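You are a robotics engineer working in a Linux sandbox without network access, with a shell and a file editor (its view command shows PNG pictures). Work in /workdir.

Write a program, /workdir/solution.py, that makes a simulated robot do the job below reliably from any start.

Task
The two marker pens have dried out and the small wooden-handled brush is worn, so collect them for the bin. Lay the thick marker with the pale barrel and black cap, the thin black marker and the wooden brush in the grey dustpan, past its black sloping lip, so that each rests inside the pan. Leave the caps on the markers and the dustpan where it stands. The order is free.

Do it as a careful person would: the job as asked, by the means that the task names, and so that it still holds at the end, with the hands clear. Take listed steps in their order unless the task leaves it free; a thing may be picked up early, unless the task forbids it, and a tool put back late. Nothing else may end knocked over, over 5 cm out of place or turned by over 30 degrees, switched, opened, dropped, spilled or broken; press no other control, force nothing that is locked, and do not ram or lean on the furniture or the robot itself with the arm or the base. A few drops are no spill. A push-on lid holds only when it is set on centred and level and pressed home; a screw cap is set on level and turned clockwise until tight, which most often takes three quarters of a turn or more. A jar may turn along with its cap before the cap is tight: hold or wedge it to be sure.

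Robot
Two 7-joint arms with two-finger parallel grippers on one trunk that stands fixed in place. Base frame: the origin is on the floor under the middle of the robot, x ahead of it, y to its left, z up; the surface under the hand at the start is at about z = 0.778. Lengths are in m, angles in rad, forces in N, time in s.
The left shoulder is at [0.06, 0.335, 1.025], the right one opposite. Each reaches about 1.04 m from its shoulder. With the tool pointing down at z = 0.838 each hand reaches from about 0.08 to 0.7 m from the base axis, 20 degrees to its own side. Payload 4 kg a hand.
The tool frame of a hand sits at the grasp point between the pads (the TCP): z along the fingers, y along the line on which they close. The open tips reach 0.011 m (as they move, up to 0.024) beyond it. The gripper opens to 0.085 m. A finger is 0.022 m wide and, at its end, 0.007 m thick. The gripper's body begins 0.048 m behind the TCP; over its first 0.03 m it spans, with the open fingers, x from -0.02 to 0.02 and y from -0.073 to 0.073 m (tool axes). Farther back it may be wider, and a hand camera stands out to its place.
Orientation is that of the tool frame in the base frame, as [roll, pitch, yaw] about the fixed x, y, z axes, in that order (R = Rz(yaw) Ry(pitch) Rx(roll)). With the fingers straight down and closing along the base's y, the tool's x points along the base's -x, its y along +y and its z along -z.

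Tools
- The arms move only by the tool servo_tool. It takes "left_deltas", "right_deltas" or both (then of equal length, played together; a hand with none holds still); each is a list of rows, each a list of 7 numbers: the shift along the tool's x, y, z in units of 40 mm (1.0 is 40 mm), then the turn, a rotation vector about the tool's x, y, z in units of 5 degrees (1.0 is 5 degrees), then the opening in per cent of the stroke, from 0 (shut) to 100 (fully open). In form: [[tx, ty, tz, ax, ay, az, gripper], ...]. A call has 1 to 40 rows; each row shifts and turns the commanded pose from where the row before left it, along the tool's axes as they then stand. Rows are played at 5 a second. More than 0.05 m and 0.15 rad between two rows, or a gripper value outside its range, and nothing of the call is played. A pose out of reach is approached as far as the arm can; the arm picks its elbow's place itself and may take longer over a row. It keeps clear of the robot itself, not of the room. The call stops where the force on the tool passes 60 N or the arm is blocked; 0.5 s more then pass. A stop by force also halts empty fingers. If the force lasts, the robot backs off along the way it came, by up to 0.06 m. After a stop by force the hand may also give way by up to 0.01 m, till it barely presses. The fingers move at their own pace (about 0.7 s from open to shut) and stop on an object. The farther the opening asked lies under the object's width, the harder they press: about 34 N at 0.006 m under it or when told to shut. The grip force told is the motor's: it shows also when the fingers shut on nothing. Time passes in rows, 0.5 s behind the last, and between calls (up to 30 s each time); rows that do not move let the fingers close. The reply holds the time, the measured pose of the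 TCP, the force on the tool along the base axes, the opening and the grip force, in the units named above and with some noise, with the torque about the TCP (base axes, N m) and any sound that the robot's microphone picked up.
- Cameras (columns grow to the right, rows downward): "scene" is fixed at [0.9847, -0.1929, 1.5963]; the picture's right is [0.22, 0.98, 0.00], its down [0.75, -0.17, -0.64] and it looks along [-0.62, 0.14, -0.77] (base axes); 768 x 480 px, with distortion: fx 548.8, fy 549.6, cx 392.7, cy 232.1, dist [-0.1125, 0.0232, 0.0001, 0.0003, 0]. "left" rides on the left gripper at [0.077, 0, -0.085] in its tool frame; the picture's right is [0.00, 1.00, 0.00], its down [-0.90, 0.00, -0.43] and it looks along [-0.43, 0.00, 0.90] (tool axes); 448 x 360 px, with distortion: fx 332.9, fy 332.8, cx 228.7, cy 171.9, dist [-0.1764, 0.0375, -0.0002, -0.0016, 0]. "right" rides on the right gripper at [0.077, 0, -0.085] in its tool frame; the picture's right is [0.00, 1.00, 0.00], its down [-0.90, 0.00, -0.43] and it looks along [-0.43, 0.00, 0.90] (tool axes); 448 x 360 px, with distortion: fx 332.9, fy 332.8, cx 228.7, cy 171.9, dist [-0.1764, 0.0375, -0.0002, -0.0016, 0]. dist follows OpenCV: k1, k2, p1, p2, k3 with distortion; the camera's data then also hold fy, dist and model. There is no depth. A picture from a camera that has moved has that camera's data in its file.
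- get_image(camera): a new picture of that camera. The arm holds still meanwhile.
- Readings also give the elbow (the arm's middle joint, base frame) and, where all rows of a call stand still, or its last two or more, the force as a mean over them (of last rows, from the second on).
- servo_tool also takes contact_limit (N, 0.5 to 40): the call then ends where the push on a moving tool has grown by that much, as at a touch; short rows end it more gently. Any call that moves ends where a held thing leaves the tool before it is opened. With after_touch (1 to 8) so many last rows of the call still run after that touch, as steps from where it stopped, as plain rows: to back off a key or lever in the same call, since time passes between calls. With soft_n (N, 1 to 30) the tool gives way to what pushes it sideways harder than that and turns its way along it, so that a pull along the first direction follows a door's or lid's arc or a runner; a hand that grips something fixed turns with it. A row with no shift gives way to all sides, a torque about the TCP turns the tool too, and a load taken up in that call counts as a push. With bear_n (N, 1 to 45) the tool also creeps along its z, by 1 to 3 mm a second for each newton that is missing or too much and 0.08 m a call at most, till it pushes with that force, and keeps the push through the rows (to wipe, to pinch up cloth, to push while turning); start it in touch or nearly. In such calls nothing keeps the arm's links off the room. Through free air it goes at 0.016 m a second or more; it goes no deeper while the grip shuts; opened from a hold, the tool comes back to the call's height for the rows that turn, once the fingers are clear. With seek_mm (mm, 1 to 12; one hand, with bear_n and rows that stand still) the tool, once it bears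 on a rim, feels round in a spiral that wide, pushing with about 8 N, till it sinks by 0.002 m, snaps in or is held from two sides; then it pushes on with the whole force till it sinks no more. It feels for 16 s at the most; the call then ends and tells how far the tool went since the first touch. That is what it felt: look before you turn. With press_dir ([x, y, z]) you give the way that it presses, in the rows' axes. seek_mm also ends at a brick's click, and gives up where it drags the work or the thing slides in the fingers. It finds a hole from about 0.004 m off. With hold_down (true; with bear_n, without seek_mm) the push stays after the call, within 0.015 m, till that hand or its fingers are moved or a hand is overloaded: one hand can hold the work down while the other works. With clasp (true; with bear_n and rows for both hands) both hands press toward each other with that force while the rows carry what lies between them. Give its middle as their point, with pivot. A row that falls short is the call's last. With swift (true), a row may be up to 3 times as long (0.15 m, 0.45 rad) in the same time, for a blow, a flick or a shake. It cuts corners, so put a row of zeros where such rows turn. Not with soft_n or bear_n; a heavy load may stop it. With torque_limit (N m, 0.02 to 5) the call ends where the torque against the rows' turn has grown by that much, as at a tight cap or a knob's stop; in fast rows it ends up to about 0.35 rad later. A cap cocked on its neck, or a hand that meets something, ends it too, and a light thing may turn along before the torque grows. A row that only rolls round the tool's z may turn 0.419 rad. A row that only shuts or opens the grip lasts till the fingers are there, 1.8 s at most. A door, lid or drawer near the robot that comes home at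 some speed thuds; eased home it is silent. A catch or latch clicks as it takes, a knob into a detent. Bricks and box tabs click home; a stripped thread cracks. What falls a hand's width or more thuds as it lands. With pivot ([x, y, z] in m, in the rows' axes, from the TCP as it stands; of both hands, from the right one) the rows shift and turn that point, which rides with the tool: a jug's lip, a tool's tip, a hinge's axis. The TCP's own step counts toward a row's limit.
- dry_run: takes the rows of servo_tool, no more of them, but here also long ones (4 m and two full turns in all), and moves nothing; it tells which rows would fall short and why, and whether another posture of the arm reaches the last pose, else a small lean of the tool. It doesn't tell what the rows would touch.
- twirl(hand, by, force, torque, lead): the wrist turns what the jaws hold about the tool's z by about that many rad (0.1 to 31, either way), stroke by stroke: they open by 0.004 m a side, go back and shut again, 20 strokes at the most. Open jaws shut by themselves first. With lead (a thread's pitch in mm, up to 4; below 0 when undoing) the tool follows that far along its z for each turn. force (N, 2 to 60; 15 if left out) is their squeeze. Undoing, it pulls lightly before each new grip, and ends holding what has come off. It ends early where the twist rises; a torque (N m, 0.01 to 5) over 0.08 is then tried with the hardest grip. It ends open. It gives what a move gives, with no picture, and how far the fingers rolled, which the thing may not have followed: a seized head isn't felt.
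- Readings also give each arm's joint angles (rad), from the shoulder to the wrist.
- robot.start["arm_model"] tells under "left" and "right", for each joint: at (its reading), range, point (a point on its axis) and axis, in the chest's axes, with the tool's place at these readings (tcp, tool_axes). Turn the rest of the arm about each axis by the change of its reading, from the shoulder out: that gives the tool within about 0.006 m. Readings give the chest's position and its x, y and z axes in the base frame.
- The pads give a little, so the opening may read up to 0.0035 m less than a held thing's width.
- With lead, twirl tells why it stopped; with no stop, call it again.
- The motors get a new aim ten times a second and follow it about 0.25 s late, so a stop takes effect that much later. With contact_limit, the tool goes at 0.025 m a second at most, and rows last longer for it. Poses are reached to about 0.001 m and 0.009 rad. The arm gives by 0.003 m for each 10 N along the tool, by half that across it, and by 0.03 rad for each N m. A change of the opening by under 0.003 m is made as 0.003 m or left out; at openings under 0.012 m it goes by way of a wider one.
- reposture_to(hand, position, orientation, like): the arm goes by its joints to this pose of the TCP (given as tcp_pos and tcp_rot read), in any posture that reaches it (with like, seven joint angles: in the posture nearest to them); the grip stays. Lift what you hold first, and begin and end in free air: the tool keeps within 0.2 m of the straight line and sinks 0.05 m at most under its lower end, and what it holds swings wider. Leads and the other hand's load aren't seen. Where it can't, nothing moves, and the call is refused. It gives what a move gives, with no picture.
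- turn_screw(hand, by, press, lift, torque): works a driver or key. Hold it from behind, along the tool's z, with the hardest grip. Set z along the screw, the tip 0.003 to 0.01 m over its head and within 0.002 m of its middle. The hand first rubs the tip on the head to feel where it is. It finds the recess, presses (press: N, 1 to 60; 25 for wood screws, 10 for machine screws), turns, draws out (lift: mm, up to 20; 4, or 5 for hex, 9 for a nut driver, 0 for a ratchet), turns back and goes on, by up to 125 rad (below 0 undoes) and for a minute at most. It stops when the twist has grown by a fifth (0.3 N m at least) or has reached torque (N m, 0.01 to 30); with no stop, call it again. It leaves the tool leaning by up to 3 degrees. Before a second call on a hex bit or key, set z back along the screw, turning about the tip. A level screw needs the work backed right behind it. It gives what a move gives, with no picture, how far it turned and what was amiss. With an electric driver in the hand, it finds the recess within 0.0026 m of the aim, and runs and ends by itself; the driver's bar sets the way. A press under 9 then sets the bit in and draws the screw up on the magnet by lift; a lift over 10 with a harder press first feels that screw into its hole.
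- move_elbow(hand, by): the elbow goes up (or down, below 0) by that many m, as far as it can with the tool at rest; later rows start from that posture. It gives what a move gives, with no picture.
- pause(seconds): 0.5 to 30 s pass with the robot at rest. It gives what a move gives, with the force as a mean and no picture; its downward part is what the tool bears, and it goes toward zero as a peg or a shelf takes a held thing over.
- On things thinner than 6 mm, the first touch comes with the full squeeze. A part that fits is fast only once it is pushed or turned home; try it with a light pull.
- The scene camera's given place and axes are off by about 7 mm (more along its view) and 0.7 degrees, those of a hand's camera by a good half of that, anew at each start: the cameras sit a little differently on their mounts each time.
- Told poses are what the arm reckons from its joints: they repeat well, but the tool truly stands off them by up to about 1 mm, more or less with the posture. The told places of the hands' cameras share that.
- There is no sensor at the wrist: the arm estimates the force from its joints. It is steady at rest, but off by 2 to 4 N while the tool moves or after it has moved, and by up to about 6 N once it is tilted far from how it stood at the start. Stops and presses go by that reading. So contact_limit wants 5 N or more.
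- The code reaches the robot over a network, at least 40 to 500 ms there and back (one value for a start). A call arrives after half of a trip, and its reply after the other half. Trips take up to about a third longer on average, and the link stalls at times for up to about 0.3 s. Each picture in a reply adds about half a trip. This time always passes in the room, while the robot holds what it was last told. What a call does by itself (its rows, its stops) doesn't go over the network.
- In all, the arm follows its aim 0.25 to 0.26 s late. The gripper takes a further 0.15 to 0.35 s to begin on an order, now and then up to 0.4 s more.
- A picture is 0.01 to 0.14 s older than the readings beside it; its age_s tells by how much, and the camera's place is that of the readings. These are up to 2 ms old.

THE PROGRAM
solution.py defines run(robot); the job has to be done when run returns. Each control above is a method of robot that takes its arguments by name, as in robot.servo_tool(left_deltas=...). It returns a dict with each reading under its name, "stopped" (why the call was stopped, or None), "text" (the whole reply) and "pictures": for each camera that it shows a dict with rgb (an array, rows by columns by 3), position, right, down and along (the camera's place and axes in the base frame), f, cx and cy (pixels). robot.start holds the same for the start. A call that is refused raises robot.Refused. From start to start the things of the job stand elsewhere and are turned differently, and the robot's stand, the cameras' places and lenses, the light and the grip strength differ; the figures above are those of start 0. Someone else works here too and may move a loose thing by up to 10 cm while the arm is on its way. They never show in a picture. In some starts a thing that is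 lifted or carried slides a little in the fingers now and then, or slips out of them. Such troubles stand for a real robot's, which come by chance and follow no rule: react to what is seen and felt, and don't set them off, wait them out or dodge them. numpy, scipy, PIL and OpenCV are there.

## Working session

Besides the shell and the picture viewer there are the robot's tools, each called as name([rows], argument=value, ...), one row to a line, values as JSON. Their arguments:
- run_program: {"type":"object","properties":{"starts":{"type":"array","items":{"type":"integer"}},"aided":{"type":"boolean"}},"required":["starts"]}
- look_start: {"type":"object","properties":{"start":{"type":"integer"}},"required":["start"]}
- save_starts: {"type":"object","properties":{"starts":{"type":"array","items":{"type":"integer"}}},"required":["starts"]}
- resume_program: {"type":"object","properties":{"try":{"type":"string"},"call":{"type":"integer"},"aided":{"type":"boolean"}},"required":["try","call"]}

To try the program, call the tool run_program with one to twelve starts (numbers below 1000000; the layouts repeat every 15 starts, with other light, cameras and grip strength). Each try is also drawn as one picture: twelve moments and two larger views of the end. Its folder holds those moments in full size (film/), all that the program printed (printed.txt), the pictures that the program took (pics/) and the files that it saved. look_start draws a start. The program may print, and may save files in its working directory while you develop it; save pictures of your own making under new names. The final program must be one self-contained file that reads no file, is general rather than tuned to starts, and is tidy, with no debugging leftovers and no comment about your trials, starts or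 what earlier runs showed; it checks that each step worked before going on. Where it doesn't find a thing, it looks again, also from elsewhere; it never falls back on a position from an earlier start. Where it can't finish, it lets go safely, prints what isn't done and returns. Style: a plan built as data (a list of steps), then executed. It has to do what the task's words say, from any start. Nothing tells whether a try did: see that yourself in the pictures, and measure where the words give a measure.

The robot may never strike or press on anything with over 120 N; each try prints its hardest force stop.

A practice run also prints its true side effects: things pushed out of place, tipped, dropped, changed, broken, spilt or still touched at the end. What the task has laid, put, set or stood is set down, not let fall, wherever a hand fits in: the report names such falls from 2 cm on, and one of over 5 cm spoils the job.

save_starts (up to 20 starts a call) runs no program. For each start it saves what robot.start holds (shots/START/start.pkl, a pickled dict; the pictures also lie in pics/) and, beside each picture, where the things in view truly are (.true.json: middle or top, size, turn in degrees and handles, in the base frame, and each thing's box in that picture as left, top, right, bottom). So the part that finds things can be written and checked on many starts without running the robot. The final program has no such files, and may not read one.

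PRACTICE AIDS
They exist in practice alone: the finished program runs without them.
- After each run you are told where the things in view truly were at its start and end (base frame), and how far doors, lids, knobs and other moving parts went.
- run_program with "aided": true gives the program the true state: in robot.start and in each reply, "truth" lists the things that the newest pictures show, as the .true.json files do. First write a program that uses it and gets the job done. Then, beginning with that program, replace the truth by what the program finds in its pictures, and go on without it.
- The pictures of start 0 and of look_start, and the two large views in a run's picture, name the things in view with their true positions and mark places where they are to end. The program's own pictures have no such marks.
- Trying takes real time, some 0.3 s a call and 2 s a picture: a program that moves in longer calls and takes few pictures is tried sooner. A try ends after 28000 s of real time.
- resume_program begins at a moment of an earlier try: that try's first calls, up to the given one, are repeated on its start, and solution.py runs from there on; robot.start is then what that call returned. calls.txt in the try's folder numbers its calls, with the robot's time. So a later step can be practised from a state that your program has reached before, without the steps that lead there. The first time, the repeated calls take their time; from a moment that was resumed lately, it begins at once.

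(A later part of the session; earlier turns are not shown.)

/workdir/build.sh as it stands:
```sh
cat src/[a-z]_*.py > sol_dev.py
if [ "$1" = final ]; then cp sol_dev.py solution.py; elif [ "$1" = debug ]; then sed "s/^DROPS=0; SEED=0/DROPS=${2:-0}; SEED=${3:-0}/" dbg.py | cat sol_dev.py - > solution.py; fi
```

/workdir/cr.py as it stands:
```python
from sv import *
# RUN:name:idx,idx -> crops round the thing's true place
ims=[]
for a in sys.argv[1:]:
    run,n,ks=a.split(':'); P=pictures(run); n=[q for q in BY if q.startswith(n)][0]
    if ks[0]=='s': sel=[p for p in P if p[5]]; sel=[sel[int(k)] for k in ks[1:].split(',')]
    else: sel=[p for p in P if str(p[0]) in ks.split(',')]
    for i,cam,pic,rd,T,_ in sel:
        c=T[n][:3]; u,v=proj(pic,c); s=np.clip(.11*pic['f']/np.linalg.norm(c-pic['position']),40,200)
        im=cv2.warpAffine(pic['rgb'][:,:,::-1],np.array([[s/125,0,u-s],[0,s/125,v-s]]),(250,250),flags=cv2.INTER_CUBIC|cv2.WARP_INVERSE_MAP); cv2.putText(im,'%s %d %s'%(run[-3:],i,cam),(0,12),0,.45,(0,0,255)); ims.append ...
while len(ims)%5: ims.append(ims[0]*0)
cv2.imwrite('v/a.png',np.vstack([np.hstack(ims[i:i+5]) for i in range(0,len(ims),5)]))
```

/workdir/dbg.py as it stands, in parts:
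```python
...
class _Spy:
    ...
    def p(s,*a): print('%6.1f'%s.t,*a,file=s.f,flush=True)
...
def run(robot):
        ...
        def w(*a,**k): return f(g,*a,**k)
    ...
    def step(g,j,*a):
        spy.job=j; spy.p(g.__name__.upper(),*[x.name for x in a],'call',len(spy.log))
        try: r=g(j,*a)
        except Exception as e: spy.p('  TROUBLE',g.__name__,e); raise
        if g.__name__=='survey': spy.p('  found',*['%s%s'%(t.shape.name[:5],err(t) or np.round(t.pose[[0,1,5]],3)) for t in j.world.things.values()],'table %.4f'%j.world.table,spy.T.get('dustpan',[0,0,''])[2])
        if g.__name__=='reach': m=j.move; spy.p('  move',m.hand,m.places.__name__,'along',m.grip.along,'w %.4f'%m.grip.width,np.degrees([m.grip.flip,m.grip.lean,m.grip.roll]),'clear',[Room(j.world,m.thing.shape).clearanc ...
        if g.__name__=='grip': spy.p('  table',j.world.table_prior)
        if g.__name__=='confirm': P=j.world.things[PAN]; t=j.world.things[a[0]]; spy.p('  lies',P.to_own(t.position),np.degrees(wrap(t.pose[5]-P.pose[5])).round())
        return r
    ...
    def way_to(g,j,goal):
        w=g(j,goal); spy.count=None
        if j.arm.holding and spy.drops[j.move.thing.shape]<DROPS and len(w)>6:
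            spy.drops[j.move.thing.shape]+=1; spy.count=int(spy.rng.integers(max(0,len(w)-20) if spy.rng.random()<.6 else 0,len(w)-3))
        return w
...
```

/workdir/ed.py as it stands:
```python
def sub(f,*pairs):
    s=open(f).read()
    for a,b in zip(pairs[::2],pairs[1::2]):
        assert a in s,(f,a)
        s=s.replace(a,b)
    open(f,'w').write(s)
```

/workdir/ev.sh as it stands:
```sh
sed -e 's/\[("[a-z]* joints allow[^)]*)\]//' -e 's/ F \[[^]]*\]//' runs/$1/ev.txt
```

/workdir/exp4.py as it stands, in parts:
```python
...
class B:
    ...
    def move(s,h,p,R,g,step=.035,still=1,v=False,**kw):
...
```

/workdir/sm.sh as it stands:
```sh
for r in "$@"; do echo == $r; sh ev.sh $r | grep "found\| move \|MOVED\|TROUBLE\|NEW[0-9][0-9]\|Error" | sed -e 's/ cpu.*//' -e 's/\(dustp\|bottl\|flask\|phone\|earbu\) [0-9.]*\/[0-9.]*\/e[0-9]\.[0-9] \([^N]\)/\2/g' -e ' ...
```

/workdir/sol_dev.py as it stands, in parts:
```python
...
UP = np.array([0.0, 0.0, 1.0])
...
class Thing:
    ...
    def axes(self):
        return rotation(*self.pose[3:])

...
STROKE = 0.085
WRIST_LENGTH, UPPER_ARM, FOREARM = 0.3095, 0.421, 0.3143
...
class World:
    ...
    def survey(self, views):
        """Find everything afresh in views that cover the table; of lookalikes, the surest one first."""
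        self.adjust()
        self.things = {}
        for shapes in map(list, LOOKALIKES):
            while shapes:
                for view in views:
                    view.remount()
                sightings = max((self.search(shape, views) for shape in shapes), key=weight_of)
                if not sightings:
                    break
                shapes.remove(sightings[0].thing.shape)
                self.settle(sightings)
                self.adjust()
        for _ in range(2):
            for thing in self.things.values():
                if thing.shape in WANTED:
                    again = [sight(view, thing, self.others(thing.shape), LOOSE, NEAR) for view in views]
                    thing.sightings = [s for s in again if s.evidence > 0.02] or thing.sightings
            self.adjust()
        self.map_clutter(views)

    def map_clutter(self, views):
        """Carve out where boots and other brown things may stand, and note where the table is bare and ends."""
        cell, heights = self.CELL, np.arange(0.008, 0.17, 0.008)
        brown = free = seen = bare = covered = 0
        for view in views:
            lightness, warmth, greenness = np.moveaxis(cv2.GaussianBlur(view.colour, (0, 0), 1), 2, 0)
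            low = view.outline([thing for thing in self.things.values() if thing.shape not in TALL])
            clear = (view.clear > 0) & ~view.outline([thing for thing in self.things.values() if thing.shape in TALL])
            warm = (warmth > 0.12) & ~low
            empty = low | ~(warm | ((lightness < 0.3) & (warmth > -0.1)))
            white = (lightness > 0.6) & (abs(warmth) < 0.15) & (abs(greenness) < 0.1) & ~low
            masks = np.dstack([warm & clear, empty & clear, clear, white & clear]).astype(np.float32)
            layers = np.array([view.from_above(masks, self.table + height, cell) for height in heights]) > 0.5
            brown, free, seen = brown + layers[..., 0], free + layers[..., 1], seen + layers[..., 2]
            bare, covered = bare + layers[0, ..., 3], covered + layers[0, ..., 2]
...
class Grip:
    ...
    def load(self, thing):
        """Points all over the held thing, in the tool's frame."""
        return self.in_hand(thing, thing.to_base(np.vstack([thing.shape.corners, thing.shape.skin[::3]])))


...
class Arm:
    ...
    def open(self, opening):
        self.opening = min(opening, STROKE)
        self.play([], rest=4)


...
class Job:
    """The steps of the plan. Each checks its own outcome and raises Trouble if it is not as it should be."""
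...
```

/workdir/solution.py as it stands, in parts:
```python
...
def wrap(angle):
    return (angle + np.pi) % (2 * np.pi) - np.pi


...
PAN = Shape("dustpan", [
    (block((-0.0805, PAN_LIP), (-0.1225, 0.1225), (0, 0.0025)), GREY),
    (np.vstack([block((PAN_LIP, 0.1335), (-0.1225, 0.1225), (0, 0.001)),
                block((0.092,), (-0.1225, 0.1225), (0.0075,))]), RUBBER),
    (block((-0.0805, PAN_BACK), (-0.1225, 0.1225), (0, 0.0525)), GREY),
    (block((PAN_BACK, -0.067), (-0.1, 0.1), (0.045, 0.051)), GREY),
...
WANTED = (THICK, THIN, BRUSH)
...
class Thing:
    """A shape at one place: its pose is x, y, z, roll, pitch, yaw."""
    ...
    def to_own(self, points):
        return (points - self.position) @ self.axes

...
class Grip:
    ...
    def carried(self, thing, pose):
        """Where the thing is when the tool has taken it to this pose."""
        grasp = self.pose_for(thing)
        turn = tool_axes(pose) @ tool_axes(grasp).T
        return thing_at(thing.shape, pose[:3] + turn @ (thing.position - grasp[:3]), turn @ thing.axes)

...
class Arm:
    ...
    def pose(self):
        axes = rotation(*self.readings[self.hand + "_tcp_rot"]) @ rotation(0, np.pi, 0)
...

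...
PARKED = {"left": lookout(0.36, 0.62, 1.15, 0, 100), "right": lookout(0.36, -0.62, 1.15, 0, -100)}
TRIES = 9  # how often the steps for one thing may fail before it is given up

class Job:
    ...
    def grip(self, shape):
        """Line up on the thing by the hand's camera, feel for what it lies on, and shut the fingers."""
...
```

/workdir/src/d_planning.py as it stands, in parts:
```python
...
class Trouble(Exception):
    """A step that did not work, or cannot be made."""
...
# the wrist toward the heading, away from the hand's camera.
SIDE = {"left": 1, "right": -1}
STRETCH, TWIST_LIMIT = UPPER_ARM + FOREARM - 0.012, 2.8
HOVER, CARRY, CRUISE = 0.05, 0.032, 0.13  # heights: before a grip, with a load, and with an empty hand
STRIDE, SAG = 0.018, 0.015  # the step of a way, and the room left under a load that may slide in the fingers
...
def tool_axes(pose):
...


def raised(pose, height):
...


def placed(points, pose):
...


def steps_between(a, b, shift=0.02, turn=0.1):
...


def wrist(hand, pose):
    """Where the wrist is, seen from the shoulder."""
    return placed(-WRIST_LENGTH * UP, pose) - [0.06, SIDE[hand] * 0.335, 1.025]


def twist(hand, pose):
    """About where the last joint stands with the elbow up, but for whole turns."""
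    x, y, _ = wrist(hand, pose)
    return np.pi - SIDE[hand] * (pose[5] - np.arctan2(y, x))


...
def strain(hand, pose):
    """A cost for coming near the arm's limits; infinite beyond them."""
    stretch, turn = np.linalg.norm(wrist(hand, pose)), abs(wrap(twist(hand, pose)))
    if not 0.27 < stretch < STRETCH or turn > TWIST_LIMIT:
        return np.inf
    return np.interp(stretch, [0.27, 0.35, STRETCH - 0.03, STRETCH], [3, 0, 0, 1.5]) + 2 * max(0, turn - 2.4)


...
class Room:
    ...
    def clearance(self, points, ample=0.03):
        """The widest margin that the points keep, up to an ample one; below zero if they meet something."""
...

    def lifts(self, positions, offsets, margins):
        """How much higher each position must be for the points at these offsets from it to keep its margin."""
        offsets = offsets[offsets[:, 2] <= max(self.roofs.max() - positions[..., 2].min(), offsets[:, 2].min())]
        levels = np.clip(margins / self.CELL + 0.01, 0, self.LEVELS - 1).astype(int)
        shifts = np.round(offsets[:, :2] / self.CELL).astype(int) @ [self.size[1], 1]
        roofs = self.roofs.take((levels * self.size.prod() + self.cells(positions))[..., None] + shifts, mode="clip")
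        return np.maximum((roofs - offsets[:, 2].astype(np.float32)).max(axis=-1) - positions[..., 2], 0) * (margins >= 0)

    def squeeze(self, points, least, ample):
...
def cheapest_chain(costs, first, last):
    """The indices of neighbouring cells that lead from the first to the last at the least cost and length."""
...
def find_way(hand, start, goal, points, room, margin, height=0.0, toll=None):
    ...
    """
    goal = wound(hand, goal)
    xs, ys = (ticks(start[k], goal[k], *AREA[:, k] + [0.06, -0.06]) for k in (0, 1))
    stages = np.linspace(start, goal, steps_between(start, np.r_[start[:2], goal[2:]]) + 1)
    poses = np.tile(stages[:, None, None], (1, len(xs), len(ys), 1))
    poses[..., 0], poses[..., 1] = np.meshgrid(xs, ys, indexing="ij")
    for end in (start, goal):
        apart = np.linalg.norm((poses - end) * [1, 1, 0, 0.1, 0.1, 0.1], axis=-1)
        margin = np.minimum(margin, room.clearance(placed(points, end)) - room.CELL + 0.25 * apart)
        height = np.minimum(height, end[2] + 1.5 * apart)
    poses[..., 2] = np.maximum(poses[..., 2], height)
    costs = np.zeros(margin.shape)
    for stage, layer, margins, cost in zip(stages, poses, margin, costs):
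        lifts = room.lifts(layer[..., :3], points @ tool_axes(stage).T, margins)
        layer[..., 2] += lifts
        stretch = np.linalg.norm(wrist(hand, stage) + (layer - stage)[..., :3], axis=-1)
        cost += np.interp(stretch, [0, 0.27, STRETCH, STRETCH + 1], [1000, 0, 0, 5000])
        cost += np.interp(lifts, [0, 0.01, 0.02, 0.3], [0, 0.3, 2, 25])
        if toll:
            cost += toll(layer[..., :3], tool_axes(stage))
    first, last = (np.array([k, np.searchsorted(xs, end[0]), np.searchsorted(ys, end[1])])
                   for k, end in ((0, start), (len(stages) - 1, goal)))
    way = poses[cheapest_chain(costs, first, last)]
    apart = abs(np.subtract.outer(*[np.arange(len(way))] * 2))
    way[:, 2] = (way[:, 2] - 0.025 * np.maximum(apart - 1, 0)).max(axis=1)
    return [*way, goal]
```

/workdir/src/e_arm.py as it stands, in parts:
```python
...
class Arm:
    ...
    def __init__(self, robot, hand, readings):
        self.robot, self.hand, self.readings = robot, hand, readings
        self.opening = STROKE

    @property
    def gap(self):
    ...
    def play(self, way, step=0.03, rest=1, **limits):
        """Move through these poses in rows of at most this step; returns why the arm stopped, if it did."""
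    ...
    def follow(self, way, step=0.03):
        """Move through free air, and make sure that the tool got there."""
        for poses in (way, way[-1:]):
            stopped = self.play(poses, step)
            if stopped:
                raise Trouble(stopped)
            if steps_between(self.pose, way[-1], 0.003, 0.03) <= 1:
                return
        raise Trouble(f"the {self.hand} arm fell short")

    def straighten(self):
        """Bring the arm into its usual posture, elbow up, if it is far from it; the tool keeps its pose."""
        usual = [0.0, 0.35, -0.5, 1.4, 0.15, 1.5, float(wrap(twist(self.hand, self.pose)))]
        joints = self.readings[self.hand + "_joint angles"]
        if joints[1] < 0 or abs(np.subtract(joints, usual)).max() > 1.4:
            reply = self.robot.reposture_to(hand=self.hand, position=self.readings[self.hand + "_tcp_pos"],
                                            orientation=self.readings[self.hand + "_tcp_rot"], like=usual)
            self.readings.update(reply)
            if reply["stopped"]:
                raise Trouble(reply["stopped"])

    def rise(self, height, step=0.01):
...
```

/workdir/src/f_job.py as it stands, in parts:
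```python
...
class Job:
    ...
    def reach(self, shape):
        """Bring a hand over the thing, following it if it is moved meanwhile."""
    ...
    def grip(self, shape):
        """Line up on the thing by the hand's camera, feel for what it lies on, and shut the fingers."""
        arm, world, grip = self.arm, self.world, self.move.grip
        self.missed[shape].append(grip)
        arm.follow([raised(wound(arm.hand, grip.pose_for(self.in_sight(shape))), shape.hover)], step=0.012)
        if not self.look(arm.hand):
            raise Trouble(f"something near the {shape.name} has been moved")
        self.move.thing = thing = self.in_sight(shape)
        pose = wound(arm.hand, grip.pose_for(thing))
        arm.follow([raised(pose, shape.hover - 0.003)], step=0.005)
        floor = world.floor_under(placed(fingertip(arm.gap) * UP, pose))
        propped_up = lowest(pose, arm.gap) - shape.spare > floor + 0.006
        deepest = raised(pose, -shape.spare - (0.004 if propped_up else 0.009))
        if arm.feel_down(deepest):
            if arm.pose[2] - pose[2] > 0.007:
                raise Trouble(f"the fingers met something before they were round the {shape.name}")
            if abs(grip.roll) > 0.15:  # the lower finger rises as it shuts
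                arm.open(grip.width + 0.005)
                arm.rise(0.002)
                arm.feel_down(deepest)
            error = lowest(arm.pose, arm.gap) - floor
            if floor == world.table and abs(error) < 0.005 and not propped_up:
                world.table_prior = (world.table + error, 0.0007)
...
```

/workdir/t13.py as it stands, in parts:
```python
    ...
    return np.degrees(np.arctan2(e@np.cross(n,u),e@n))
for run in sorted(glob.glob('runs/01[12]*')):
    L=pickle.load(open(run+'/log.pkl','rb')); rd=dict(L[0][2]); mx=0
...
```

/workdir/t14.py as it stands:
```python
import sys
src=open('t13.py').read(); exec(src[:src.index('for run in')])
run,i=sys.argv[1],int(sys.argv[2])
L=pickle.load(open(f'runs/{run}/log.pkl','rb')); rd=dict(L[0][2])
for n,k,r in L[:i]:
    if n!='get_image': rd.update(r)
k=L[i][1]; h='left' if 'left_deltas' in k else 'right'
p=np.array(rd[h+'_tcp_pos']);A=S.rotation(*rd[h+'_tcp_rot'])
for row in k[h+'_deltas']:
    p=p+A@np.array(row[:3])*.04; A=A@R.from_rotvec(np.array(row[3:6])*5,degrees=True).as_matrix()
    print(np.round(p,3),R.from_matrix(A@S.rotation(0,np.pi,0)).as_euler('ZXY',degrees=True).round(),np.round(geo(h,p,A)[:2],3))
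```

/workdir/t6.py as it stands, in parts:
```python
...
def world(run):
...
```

View /workdir/v/a.png

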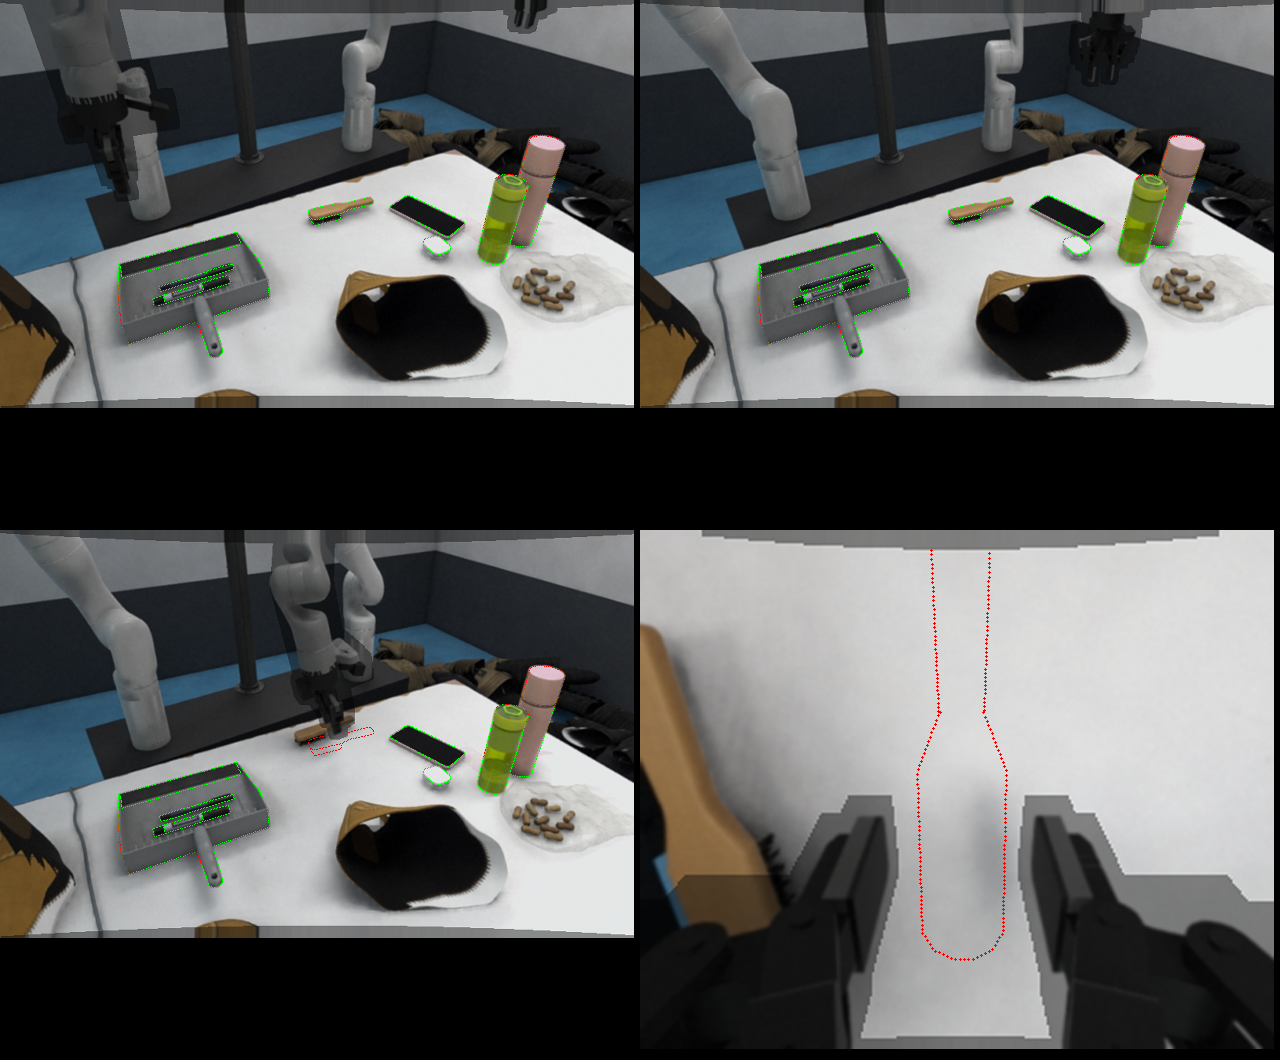

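```bash
cd /workdir && python - <<'E'
from ed import sub
sub('src/d_planning.py',
'''STRETCH, TWIST_LIMIT = UPPER_ARM + FOREARM - 0.012, 2.8
''','''STRETCH, BEND_LIMIT, TWIST_LIMIT = UPPER_ARM + FOREARM - 0.012, 1.95, 2.8
''',
'''def twist(hand, pose):
''','''def high_elbow(reach):
    """Where the elbow is at its highest with the wrist there, both seen from the shoulder."""
    stretch = np.linalg.norm(reach, axis=-1, keepdims=True)
    across = UP - reach * reach[..., 2:] / stretch ** 2
    along = np.clip((stretch ** 2 + UPPER_ARM ** 2 - FOREARM ** 2) / (2 * stretch), 0, UPPER_ARM)
    return (along * reach / stretch
            + np.sqrt(UPPER_ARM ** 2 - along ** 2) * across / np.linalg.norm(across, axis=-1, keepdims=True))


def overreach(reach, axes):
    """By about how far a wrist there, with the tool turned so, is beyond the arm; zero if it is not."""
    stretch = np.linalg.norm(reach, axis=-1)
    bend = np.arccos(np.clip((reach - high_elbow(reach)) @ axes[:, 2] / FOREARM, -1, 1))
    return np.max([0.27 - stretch, stretch - STRETCH, 0.1 * (bend - BEND_LIMIT)], axis=0, initial=0)


def twist(hand, pose):
''',
'''    if not 0.27 < stretch < STRETCH or turn > TWIST_LIMIT:
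''','''    if turn > TWIST_LIMIT or overreach(wrist(hand, pose), tool_axes(pose)):
''',
'''room.clearance(placed(points, end)) - room.CELL + 0.25 * apart)''','''room.clearance(placed(points, end)) - 2 * room.CELL + 0.3 * apart)''',
'''        stretch = np.linalg.norm(wrist(hand, stage) + (layer - stage)[..., :3], axis=-1)
        cost += np.interp(stretch, [0, 0.27, STRETCH, STRETCH + 1], [1000, 0, 0, 5000])
''','''        cost += 5000 * overreach(wrist(hand, stage) + (layer - stage)[..., :3], tool_axes(stage))
''')
sub('src/e_arm.py',
'''        for poses in (way, way[-1:]):
            stopped = self.play(poses, step)
            if stopped:
                raise Trouble(stopped)
            if steps_between(self.pose, way[-1], 0.003, 0.03) <= 1:
                return
        raise Trouble(f"the {self.hand} arm fell short")
''','''        for _ in range(2):
            stopped = self.play(way, step)
            if stopped:
                raise Trouble(stopped)
            self.keep_elbow_up()
            apart = [steps_between(self.pose, pose, 0.003, 0.03) for pose in way]
            if apart[-1] <= 1:
                return
            way = way[np.argmin(apart):]
        raise Trouble(f"the {self.hand} arm fell short")

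    def note(self, reply):
        self.readings.update(reply)
        if reply["stopped"]:
            raise Trouble(reply["stopped"])

    def keep_elbow_up(self):
        """An elbow that has swung down would meet the trunk or the things on the table."""
        sunk = (SHOULDER[self.hand] + high_elbow(wrist(self.hand, self.pose)) - self.readings[self.hand + "_elbow"])[2]
        if sunk > 0.07:
            self.note(self.robot.move_elbow(hand=self.hand, by=float(sunk)))
''',
'''            reply = self.robot.reposture_to(hand=self.hand, position=self.readings[self.hand + "_tcp_pos"],
                                            orientation=self.readings[self.hand + "_tcp_rot"], like=usual)
            self.readings.update(reply)
            if reply["stopped"]:
                raise Trouble(reply["stopped"])
''','''            self.note(self.robot.reposture_to(hand=self.hand, position=self.readings[self.hand + "_tcp_pos"],
                                              orientation=self.readings[self.hand + "_tcp_rot"], like=usual))
''')
sub('src/d_planning.py','''SIDE = {"left": 1, "right": -1}
''','''SIDE = {"left": 1, "right": -1}
SHOULDER = {hand: np.array([0.06, side * 0.335, 1.025]) for hand, side in SIDE.items()}
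''','''pose) - [0.06, SIDE[hand] * 0.335, 1.025]''','''pose) - SHOULDER[hand]''')
sub('src/f_job.py','''        self.missed[shape].append(grip)
        arm.follow([raised(wound''','''        arm.follow([raised(wound''','''        deepest = raised(pose, -shape.spare - (0.004 if propped_up else 0.009))
''','''        deepest = raised(pose, -shape.spare - (0.004 if propped_up else 0.009))
        self.missed[shape].append(grip)
''')
E
sh build.sh debug; sed -n 50,58p runs/012_start103/calls.txt | cut -c1-120
```

```text
50 110.8 s servo_tool
51 112.7 s servo_tool
52 114.9 s servo_tool
53 115.1 s get_image
54 117.1 s servo_tool
55 118.0 s servo_tool
56 119.2 s servo_tool
57 120.0 s servo_tool
58 121.0 s servo_tool
```

resume_program(try="012_start103", call=55, aided=true)

```text
start 103: the program ran to its end; ended at 157 s after 40 calls; force stops 0; side effects: none; picture: runs/013_start103/film.png
truly, at the start (base frame, m): thick marker middle [0.652, 0.105, 0.779], turned 6.0 degrees; dustpan top [0.402, -0.227, 0.776], turned 88.0 degrees; thin marker middle [0.652, 0.184, 0.777], turned -124.0 degrees; suede brush middle [0.444, 0.095, 0.785], turned -3.0 degrees; flask cap middle [0.653, 0.322, 0.976], turned -91.0 degrees; bottle cap middle [0.668, 0.227, 0.943], turned -91.0 degrees; vacuum flask middle [0.653, 0.322, 0.868], turned -91.0 degrees; mobile phone middle [0.498, 0.201, 0.776], turned -75.0 degrees; drinking bottle middle [0.668, 0.227, 0.857], turned -91.0 degrees; dustpan middle [0.401, -0.264, 0.803], turned 88.0 degrees; thin marker cap middle [0.611, 0.213, 0.778], turned -124.0 degrees; earbud case lid middle [0.601, 0.138, 0.789], turned to -0.0 degrees (shut 0.0, open 105.0); earbud case middle [0.601, 0.138, 0.778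], turned -91.0 degrees; thick marker cap middle [0.646, 0.155, 0.78], turned 6.0 degrees; single boot upper from beside the row middle [0.715, -0.066, 0.825]; peanut middle [0.75, 0.268, 0.778], turned 48.0 degrees
truly, at the end (base frame, m): thick marker middle [0.408, -0.246, 0.782], turned 88.0 degrees; dustpan top [0.402, -0.227, 0.776], turned 88.0 degrees; thin marker middle [0.398, -0.214, 0.781], turned 89.0 degrees; suede brush middle [0.444, 0.095, 0.785], turned -3.0 degrees; thick marker cap middle [0.359, -0.244, 0.784], turned 88.0 degrees; dustpan middle [0.401, -0.264, 0.803], turned 88.0 degrees; thin marker cap middle [0.449, -0.215, 0.782], turned 89.0 degrees; top boot upper from the left pile of two middle [0.465, -0.622, 0.846]; bottom boot upper from the left pile of two middle [0.466, -0.622, 0.838]; leather offcut middle [0.393, -0.734, 0.772], turned -101.0 degrees; top boot upper from the right pile of two middle [0.491, -0.819, 0.847]; leather offcut middle [0.341, -0.751, 0.772], turned -101.0 degrees; bottom boot upper from the right pile of two middle [0.492, -0.819, 0.838]; single boot upper from beside the row middle [0.714, -0.068, 0.825]; earbud case lid middle [0.601, 0.138, 0.789], turned to -0.0 degrees (shut 0.0, open 105.0); tie cord middle [0.621, -0.514, 0.765]
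truly, parts that move: earbud case lid turns from 0 (shut) to 105 (open) degrees: -0 at the start, -0 to -0 on the way, -0 at the end
free_hand: the left arm fell short
free_hand: the left arm fell short
free_hand: the left arm fell short
free_hand: the left arm fell short
free_hand: the left arm fell short
free_hand: the left arm fell short
free_hand: the left arm fell short
free_hand: the left arm fell short
free_hand: the left arm fell short
free_hand: the left arm fell short
Not in the dustpan: thick marker, thin marker, brush.
```

```bash
cd /workdir && sh ev.sh 013_start103 | head -8 | cut -c1-330; python - <<'E'
import pickle
L=pickle.load(open('/workdir/runs/013_start103/log.pkl','rb'))
for n,k,r in L[1:4]:
    if n!='servo_tool': print(n,k,r['text'][:900]); break
E
```

```text
   0.0 FREE_HAND call 1
 119.7      servo l 37 [0.3501, -0.2003, 0.9218] g 0.0851 0.0 q [1.8, 1.1, 1.6, 1.3, -1.1, 1.5, 2.7]  
 120.6      move_ l 0 [0.3501, -0.2003, 0.9217] g 0.0851 0.0 q [1.8, 1.1, 1.6, 1.3, -1.1, 1.5, 2.7]  
 121.5      servo l 37 [0.3501, -0.2003, 0.9218] g 0.0851 0.1 q [1.8, 1.1, 1.6, 1.3, -1.1, 1.5, 2.7]  
 122.5      move_ l 0 [0.3501, -0.2003, 0.9218] g 0.0851 0.0 q [1.8, 1.1, 1.6, 1.3, -1.1, 1.5, 2.7]  
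 122.5   TROUBLE free_hand the left arm fell short
 122.5 FREE_HAND call 5
 123.5      servo l 35 [0.3501, -0.2003, 0.9218] g 0.0851 0.0 q [1.8, 1.1, 1.6, 1.3, -1.1, 1.5, 2.7]  
move_elbow {'hand': 'left', 'by': 0.14943284767572274} time_s: 120.6
left_tcp_pos: [0.3501, -0.2003, 0.9217]
left_tcp_rot: [-3.075, 0.204, 3.141]
left_force: [-0.4, 0.6, -0.5]
left_moment: [-0.25, -0.08, 0.02]
left_grip_width: 0.0851
left_grasp_force: 0.0
left_joint angles: [1.751, 1.138, 1.571, 1.311, -1.129, 1.466, 2.731]
left_elbow: [0.0031, -0.0502, 1.1962]
left hand out of reach, approached as far as the arm can: row 1
right_tcp_pos: [0.3605, -0.6195, 1.1493]
right_tcp_rot: [-3.14, 0.002, 1.401]
right_force: [-0.3, -1.3, 0.2]
right_moment: [0.05, -0.04, -0.22]
right_grip_width: 0.0851
right_grasp_force: 0.0
right_joint angles: [-0.773, 0.251, -0.007, 1.236, 0.003, 1.656, 2.168]
right_elbow: [0.1309, -0.4071, 1.432]
chest position: [0.0, 0.0001, 1.0248]
chest axes: [[1.0, 0.0, 0.0], [0.0, 1.0, 0.0], [0.0, 0.0, 1.0]]
```

```bash
cd /workdir && python - <<'E'
from ed import sub
sub('src/e_arm.py','''        self.opening = STROKE

''','''        self.opening = min(self.gap, STROKE)

''')
E
sh build.sh debug
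```

```text
(no output)
```

resume_program(try="012_start103", call=37, aided=true)

```text
start 103: the program ran to its end; ended at 266 s after 82 calls; force stops 0; side effects: none; picture: runs/014_start103/film.png
truly, at the start (base frame, m): thick marker middle [0.652, 0.105, 0.779], turned 6.0 degrees; dustpan top [0.402, -0.227, 0.776], turned 88.0 degrees; thin marker middle [0.652, 0.184, 0.777], turned -124.0 degrees; suede brush middle [0.444, 0.095, 0.785], turned -3.0 degrees; flask cap middle [0.653, 0.322, 0.976], turned -91.0 degrees; bottle cap middle [0.668, 0.227, 0.943], turned -91.0 degrees; vacuum flask middle [0.653, 0.322, 0.868], turned -91.0 degrees; mobile phone middle [0.498, 0.201, 0.776], turned -75.0 degrees; drinking bottle middle [0.668, 0.227, 0.857], turned -91.0 degrees; dustpan middle [0.401, -0.264, 0.803], turned 88.0 degrees; thin marker cap middle [0.611, 0.213, 0.778], turned -124.0 degrees; earbud case lid middle [0.601, 0.138, 0.789], turned to -0.0 degrees (shut 0.0, open 105.0); earbud case middle [0.601, 0.138, 0.778], turned -91.0 degrees; thick marker cap middle [0.646, 0.155, 0.78], turned 6.0 degrees; single boot upper from beside the row middle [0.715, -0.066, 0.825]; peanut middle [0.75, 0.268, 0.778], turned 48.0 degrees
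truly, at the end (base frame, m): thick marker middle [0.405, -0.245, 0.782], turned 88.0 degrees; dustpan top [0.403, -0.227, 0.776], turned 88.0 degrees; thin marker middle [0.413, -0.215, 0.781], turned 89.0 degrees; suede brush middle [0.404, -0.174, 0.789], turned -2.0 degrees; dustpan middle [0.401, -0.265, 0.803], turned 88.0 degrees; thick marker cap middle [0.355, -0.243, 0.784], turned 88.0 degrees; thin marker cap middle [0.464, -0.216, 0.782], turned 89.0 degrees; flask cap middle [0.653, 0.322, 0.976], turned -91.0 degrees; bottle cap middle [0.668, 0.227, 0.943], turned -91.0 degrees; vacuum flask middle [0.653, 0.322, 0.868], turned -91.0 degrees; drinking bottle middle [0.668, 0.227, 0.857], turned -91.0 degrees; mobile phone middle [0.498, 0.201, 0.776], turned -75.0 degrees; single boot upper from beside the row middle [0.714, -0.068, 0.825]; earbud case lid middle [0.601, 0.138, 0.789], turned to -0.0 degrees (shut 0.0, open 105.0); earbud case middle [0.601, 0.138, 0.778], turned -91.0 degrees; tie cord middle [0.621, -0.514, 0.765]
truly, parts that move: earbud case lid turns from 0 (shut) to 105 (open) degrees: -0 at the start, -0 to -0 on the way, -0 at the end
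Both markers and the brush lie in the dustpan.
```

```bash
cd /workdir && sh ev.sh 014_start103 | head -8 | cut -c1-230;  sh ev.sh 014_start103 | grep -B1 "move_ \|repos" | cut -c1-200; sh sm.sh 014_start103; sed -i "s/runs\/01\[12\]\*/runs\/'+__import__('sys').argv[1]+'*/" t13.py; python t13.py 014
```

```text
   0.0 FREE_HAND call 1
  88.7      servo l 25 [0.47, 0.2994, 1.1602] g 0.0215 0.1 q [0.9, 0.3, 1.2, 1.3, -0.3, 1.6, 2.9]  
  88.7 SURVEY call 2
  90.0      servo l 3 [0.4705, 0.3004, 1.1603] g 0.0215 0.2 q [0.9, 0.3, 1.1, 1.3, -0.2, 1.6, 2.9]  
  94.6      repos l 0 [0.4703, 0.3007, 1.1604] g 0.0215 0.2 q [-0.2, 0.2, -0.3, 1.3, 0.1, 1.6, 2.5]  
  96.9      servo l 4 [0.4705, 0.3007, 1.1603] g 0.0847 0.1 q [-0.2, 0.2, -0.3, 1.3, 0.1, 1.6, 2.5]  
 102.9      servo r 25 [0.4008, -0.2204, 1.1397] g 0.0851 0.1 q [-0.1, 0.3, -0.5, 1.3, 0.0, 1.8, 2.6]  
 106.8      servo l 13 [0.4397, 0.1204, 1.1195] g 0.0847 0.0 q [0.2, 0.4, -0.5, 1.1, 0.1, 1.7, 2.4]  
  90.0      servo l 3 [0.4705, 0.3004, 1.1603] g 0.0215 0.2 q [0.9, 0.3, 1.1, 1.3, -0.2, 1.6, 2.9]  
  94.6      repos l 0 [0.4703, 0.3007, 1.1604] g 0.0215 0.2 q [-0.2, 0.2, -0.3, 1.3, 0.1, 1.6, 2.5]  
== 014_start103
 111.1   found dustp/e1.9 bottl/e0.7 flask/e0.6 phone/e0.9 earbu/e0.3 brush/e0.6 thin /e2.7 thick/e2.3 table 0.7706 0.771
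 135.0   move left places_in_pan along -0.015 w 0.0132 [180.   0.  -4.] clear [22.0, 4.0]
 170.6   move left places_in_pan along -0.048 w 0.0088 [  0. -12.  -4.] clear [22.0, 14.0]
 221.5   move left places_in_pan along 0.018 w 0.0314 [180.   0.   0.] clear [16.0, 30.0]
014_start103 1 left swivel -110 -25 maxL 0.729 maxbend 1.83 end 0.593 1.61 [ 0.9  0.3  1.2  1.3 -0.3  1.6  2.9]
014_start103 15 left swivel 9 13 maxL 0.720 maxbend 1.88 end 0.668 1.53 [ 0.6  0.7 -0.3  0.9  0.2  1.5  1.4]
014_start103 37 left swivel 7 -4 maxL 0.731 maxbend 1.86 end 0.723 1.72 [0.4 1.2 0.1 0.4 0.  1.7 0.3]
014_start103 47 left swivel -4 6 maxL 0.719 maxbend 1.66 end 0.621 1.13 [ 0.7  0.9 -0.1  1.2  0.3  1.1  1. ]
runs/014_start103 max swivel 25
```

```bash
cd /workdir && python t14.py 014_start103 37; cat sol_dev.py > solution.py; cat >> solution.py <<'E'

def run(robot):
    job=Job(robot); a=job.arm
    for _ in range(2):
        print(np.round(a.pose,4),job.readings['left_elbow'],job.readings['left_joint angles'],job.readings['time_s'])
        a.keep_elbow_up()
    print(np.round(a.pose,4),job.readings['left_elbow'],job.readings['left_joint angles'],job.readings['time_s'])
E
```

```text
[ 0.485 -0.053  0.902] [77. -4. -6.] [0.605 1.177]
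[ 0.503 -0.036  0.902] [83. -4. -7.] [0.61  1.201]
[ 0.52  -0.018  0.902] [89. -4. -7.] [0.616 1.229]
[ 0.537 -0.001  0.902] [94. -4. -8.] [0.623 1.26 ]
[0.554 0.016 0.902] [100.  -4.  -8.] [0.632 1.296]
[0.571 0.034 0.902] [106.  -4.  -9.] [0.641 1.337]
[0.589 0.051 0.902] [111.  -4.  -9.] [0.652 1.382]
[0.606 0.068 0.902] [117.  -4. -10.] [0.663 1.433]
[0.623 0.086 0.902] [122.  -4. -10.] [0.676 1.492]
[0.64  0.103 0.902] [128.  -4. -11.] [0.689 1.559]
[0.658 0.12  0.902] [134.  -4. -11.] [0.704 1.639]
[0.675 0.138 0.902] [139.  -4. -12.] [0.719 1.742]
[0.692 0.155 0.888] [145.  -4. -12.] [0.731 1.857]
[0.692 0.155 0.868] [145.  -4. -12.] [0.727 1.779]
[0.692 0.155 0.849] [145.  -4. -12.] [0.723 1.718]
[0.692 0.155 0.849] [145.  -4. -12.] [0.723 1.718]
```

resume_program(try="012_start103", call=37, aided=true)

```text
start 103: the program ran to its end; ended at 87 s after 1 calls; force stops 0; side effects: none; picture: runs/015_start103/film.png
truly, at the start (base frame, m): thick marker middle [0.652, 0.105, 0.779], turned 6.0 degrees; dustpan top [0.402, -0.227, 0.776], turned 88.0 degrees; thin marker middle [0.652, 0.184, 0.777], turned -124.0 degrees; suede brush middle [0.444, 0.095, 0.785], turned -3.0 degrees; flask cap middle [0.653, 0.322, 0.976], turned -91.0 degrees; bottle cap middle [0.668, 0.227, 0.943], turned -91.0 degrees; vacuum flask middle [0.653, 0.322, 0.868], turned -91.0 degrees; mobile phone middle [0.498, 0.201, 0.776], turned -75.0 degrees; drinking bottle middle [0.668, 0.227, 0.857], turned -91.0 degrees; dustpan middle [0.401, -0.264, 0.803], turned 88.0 degrees; thin marker cap middle [0.611, 0.213, 0.778], turned -124.0 degrees; earbud case lid middle [0.601, 0.138, 0.789], turned to -0.0 degrees (shut 0.0, open 105.0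); earbud case middle [0.601, 0.138, 0.778], turned -91.0 degrees; thick marker cap middle [0.646, 0.155, 0.78], turned 6.0 degrees; single boot upper from beside the row middle [0.715, -0.066, 0.825]; peanut middle [0.75, 0.268, 0.778], turned 48.0 degrees
truly, at the end (base frame, m): thick marker middle [0.408, -0.246, 0.782], turned 88.0 degrees; dustpan top [0.402, -0.227, 0.776], turned 88.0 degrees; thin marker middle [0.652, 0.184, 0.777], turned -124.0 degrees; suede brush middle [0.444, 0.095, 0.785], turned -3.0 degrees; drinking bottle middle [0.668, 0.227, 0.857], turned -91.0 degrees; peanut middle [0.749, 0.207, 0.778], turned -61.0 degrees; earbud case lid middle [0.601, 0.138, 0.789], turned to -0.0 degrees (shut 0.0, open 105.0); earbud case middle [0.601, 0.138, 0.778], turned -91.0 degrees; peanut middle [0.77, 0.208, 0.778], turned -46.0 degrees; thin marker cap middle [0.611, 0.213, 0.778], turned -124.0 degrees; bottle cap middle [0.668, 0.227, 0.943], turned -91.0 degrees; peanut middle [0.758, 0.237, 0.778], turned -20.0 degrees; peanut middle [0.792, 0.191, 0.778], turned 35.0 degrees; peanut middle [0.786, 0.229, 0.778], turned -98.0 degrees; peanut middle [0.75, 0.268, 0.778], turned 48.0 degrees; peanut middle [0.807, 0.223, 0.778], turned 38.0 degrees
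truly, parts that move: earbud case lid turns from 0 (shut) to 105 (open) degrees: -0 at the start, -0 to -0 on the way, -0 at the end
[ 0.6906  0.1555  0.8492 -0.0729 -0.2136  2.5238] [0.428, 0.1321, 1.073] [0.527, 1.442, 1.941, 0.431, -1.676, 1.988, 0.56] 82.8
[ 0.6908  0.1555  0.8496 -0.0729 -0.2136  2.5258] [0.426, 0.1719, 1.1611] [0.424, 1.234, 0.55, 0.412, -0.365, 1.719, 0.405] 86.5
[ 0.6908  0.1555  0.8496 -0.0729 -0.2136  2.5258] [0.426, 0.1719, 1.1611] [0.424, 1.234, 0.55, 0.412, -0.365, 1.719, 0.405] 86.5
```

```bash
cd /workdir && python - <<'E'
from ed import sub
sub('src/d_planning.py',
'''    def lifts(self, positions, offsets, margins):
        """How much higher each position must be for the points at these offsets from it to keep its margin."""
''','''    def least_heights(self, positions, offsets, margins):
        """How high each position must be for the points at these offsets from it to keep its margin."""
''',
'''        return np.maximum((roofs - offsets[:, 2].astype(np.float32)).max(axis=-1) - positions[..., 2], 0) * (margins >= 0)
''','''        return (roofs - offsets[:, 2].astype(np.float32)).max(axis=-1) * (margins >= 0)
''',
'''    costs = np.zeros(margin.shape)
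    for stage, layer, margins, cost in zip(stages, poses, margin, costs):
        lifts = room.lifts(layer[..., :3], points @ tool_axes(stage).T, margins)
''','''    costs, floors = np.zeros((2, *margin.shape))
    for stage, layer, margins, cost, floor in zip(stages, poses, margin, costs, floors):
        floor += room.least_heights(layer[..., :3], points @ tool_axes(stage).T, margins)
        lifts = np.maximum(floor - layer[..., 2], 0)
''',
'''    way = poses[cheapest_chain(costs, first, last)]
    apart = abs(np.subtract.outer(*[np.arange(len(way))] * 2))
    way[:, 2] = (way[:, 2] - 0.025 * np.maximum(apart - 1, 0)).max(axis=1)
''','''    chain = cheapest_chain(costs, first, last)
    way = poses[chain]
    apart = abs(np.subtract.outer(*[np.arange(len(way))] * 2))
    way[:, 2] = np.maximum(way[:, 2], (floors[chain] - 0.025 * np.maximum(apart - 1, 0)).max(axis=1))
''')
E
sh build.sh debug; python t6.py 2>&1 | tail -12 | cut -c1-200
```

```text
011_start105 | r pan n31 h53/45 t3.1+0.1 | l pan n30 h54/45 t1.1+0.3 | r pan n23 h48/46 t1.2+0.1
011_start106 | l pan n22 h40/40 t0.9+0.3 | l pan n26 h48/42 t0.5+0.2 | l pan n30 h39/39 t0.7+0.3
011_start107 | l pan n23 h50/44 t0.9+0.3 | l pan n30 h49/47 t0.5+0.4 | l pan n13 h44/44 t0.7+0.1
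011_start108 | l pan n23 h50/40 t0.8+0.3 | l pan n30 h51/40 t0.5+0.4 | l pan n12 h35/35 t0.7+0.1
011_start109 | l pan n24 h80/80 t0.9+0.3 | l pan n33 h79/79 t0.5+0.4 | r pan n39 h36/36 t3.1+0.2
009_start110 | l pan n27 h51/51 t0.9+0.2 | l pan n26 h71/50 t0.6+0.4 | l pan n23 h45/45 t0.8+0.2
009_start111 | l pan n21 h54/48 t0.9+0.3 | l pan n28 h53/36 t0.5+0.2 | l pan n17 h36/36 t0.8+0.2
011_start112 | l pan n22 h84/84 t1.0+0.2 | l pan n31 h78/78 t0.5+0.2 | r pan n25 h92/83 t2.4+0.1
011_start113 | l pan n24 h80/80 t0.8+0.1 | l pan n31 h83/80 t0.5+0.2 | l pan n18 h72/71 t0.7+0.1
011_start102 | r pan n26 h88/84 t1.8+0.2 | l pan n36 h80/79 t0.5+0.4 | r pan n38 h73/42 t2.8+0.2
009_start103 | l pan n23 h50/44 t0.9+0.3 | l pan n30 h49/35 t0.5+0.4 | l pan n17 h35/35 t0.7+0.1
009_start104 | l pan n22 h80/80 t0.8+0.3 | l pan n30 h79/78 t0.5+0.4 | r pan n23 h83/80 t3.0+0.1
```

View /workdir/v/a.png

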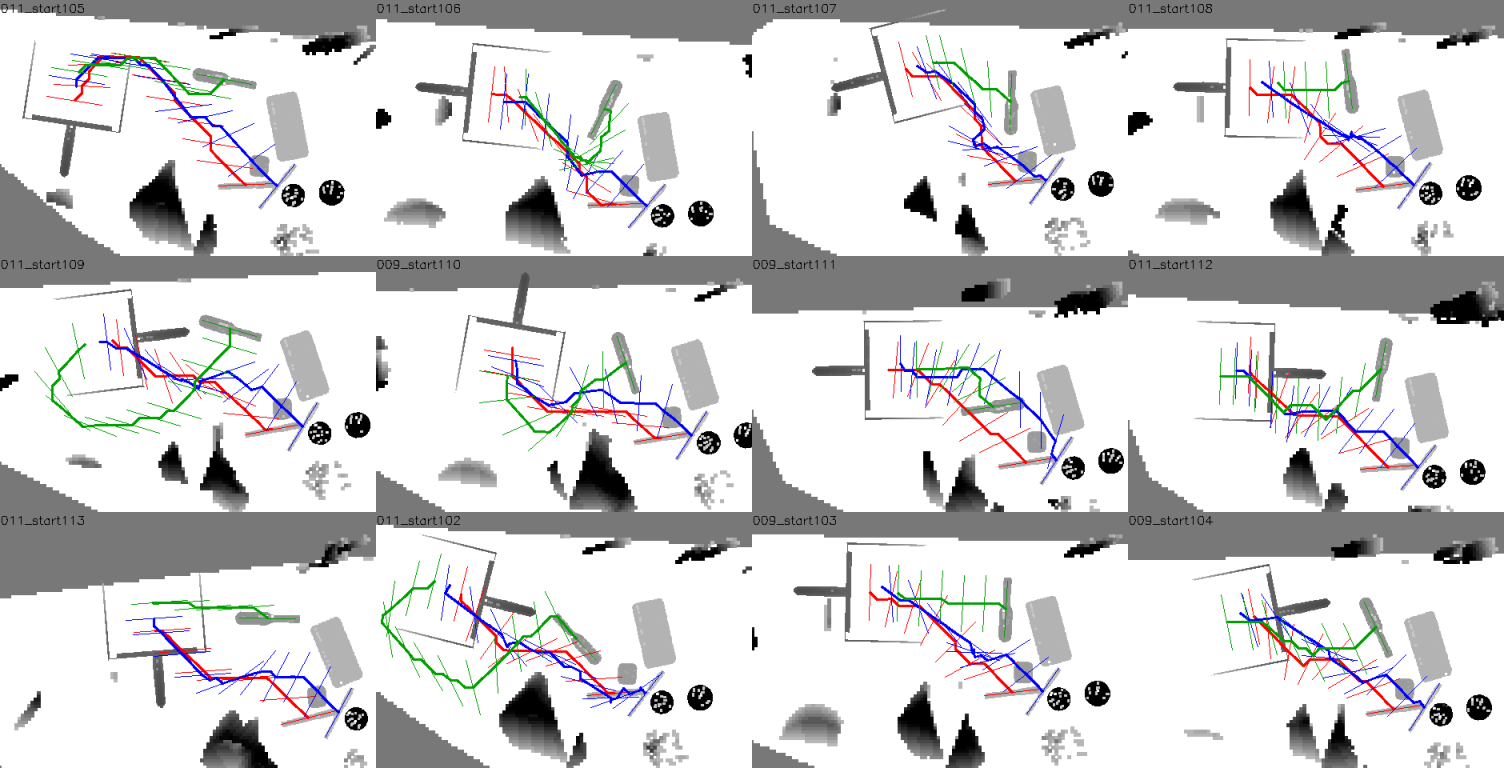

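```bash
cd /workdir && python cr.py 011_start107:thick:s5,6,7,8,9 009_start108:thin:s5,6,7,8,9 009_start108:thin:s10,11,12,13,14 011_start108:thin:93 2>&1 | tail -3
```

```text
(no output)
```

View /workdir/v/a.png

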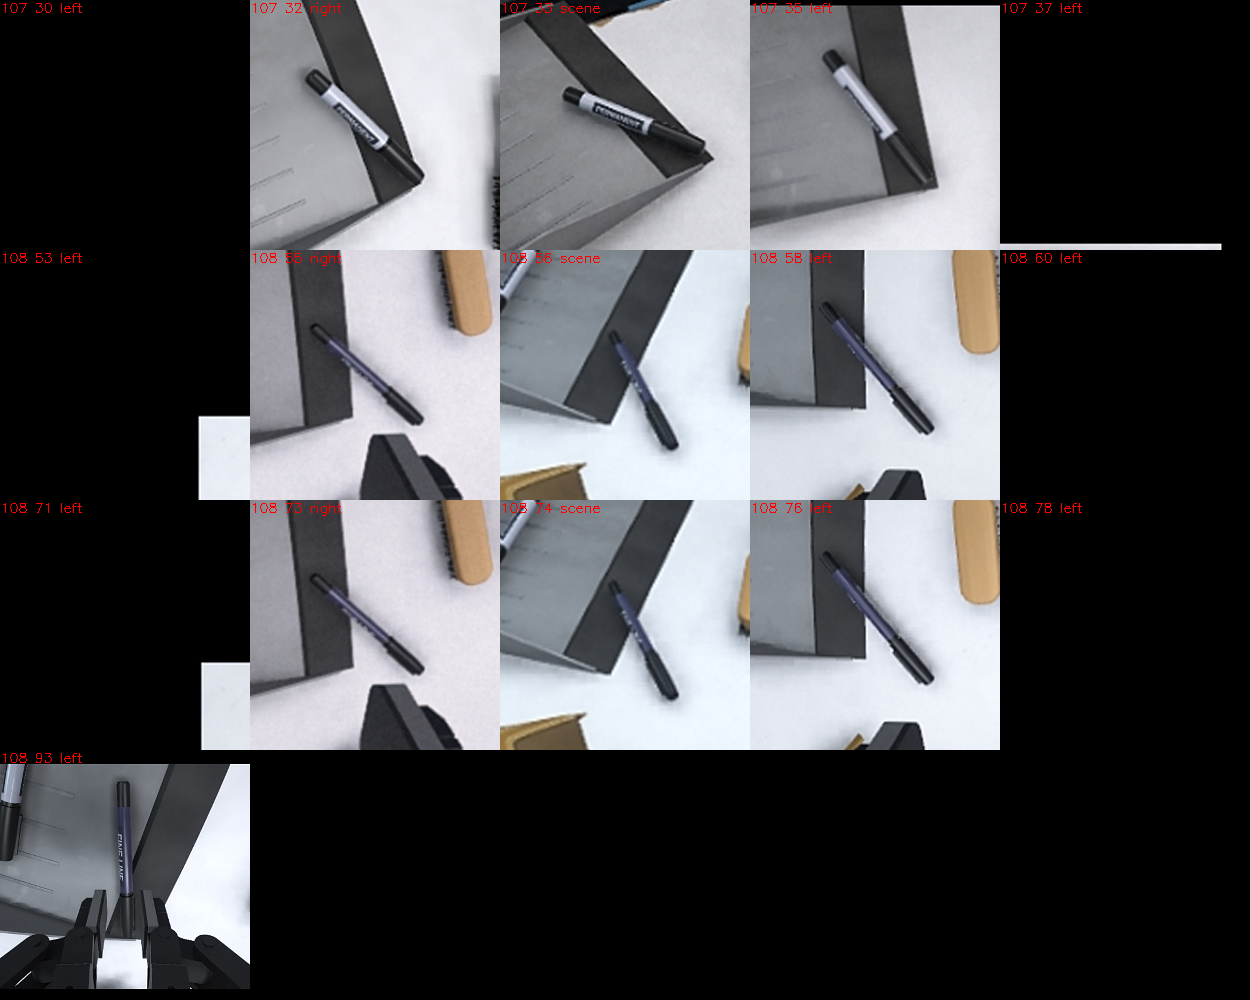

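```bash
cd /workdir && python - <<'E'
from ed import sub
sub('dbg.py','''spy.count=int(spy.rng.integers(max(0,len(w)-20) if spy.rng.random()<.6 else 0,len(w)-3))''',
'''P=np.array([j.world.things[PAN].to_own(j.move.grip.carried(j.move.thing,p).position) for p in w]); pr=np.where((abs(P[:,0]-.027)<.14)&(abs(P[:,1])<.16),1,.2); pr[-2:]=0; k=int(spy.rng.choice(len(w),p=pr/pr.sum())); spy.count=sum(steps_between(a,b,.03,.11) for a,b in zip([j.arm.pose]+w[:k],w))+k//14''',
'''        if g.__name__=='survey': spy.p(''','''        if g.__name__=='survey' and 'dustpan' in spy.T: D=Thing(PAN,np.r_[spy.T['dustpan'][:3],0,0,spy.T['dustpan'][3]]); spy.p('  truly',*['%s %s %.0f p%.0f'%(q.name[:5],np.round(1000*D.to_own(v[:3])).astype(int),np.degrees(wrap(v[3]-D.pose[5])),np.degrees(v[4])) for q in WANTED for v in [spy.T.get(q.name)] if v is not None and j.move and j.move.thing.shape is q])
        if g.__name__=='survey': spy.p(''')
sub('sm.sh','"found\\|','"truly \\|found\\|')
E
sh build.sh debug 2 1; sed -i 's/^TRIES = 9/TRIES = 5/' solution.py
```

```text
(no output)
```

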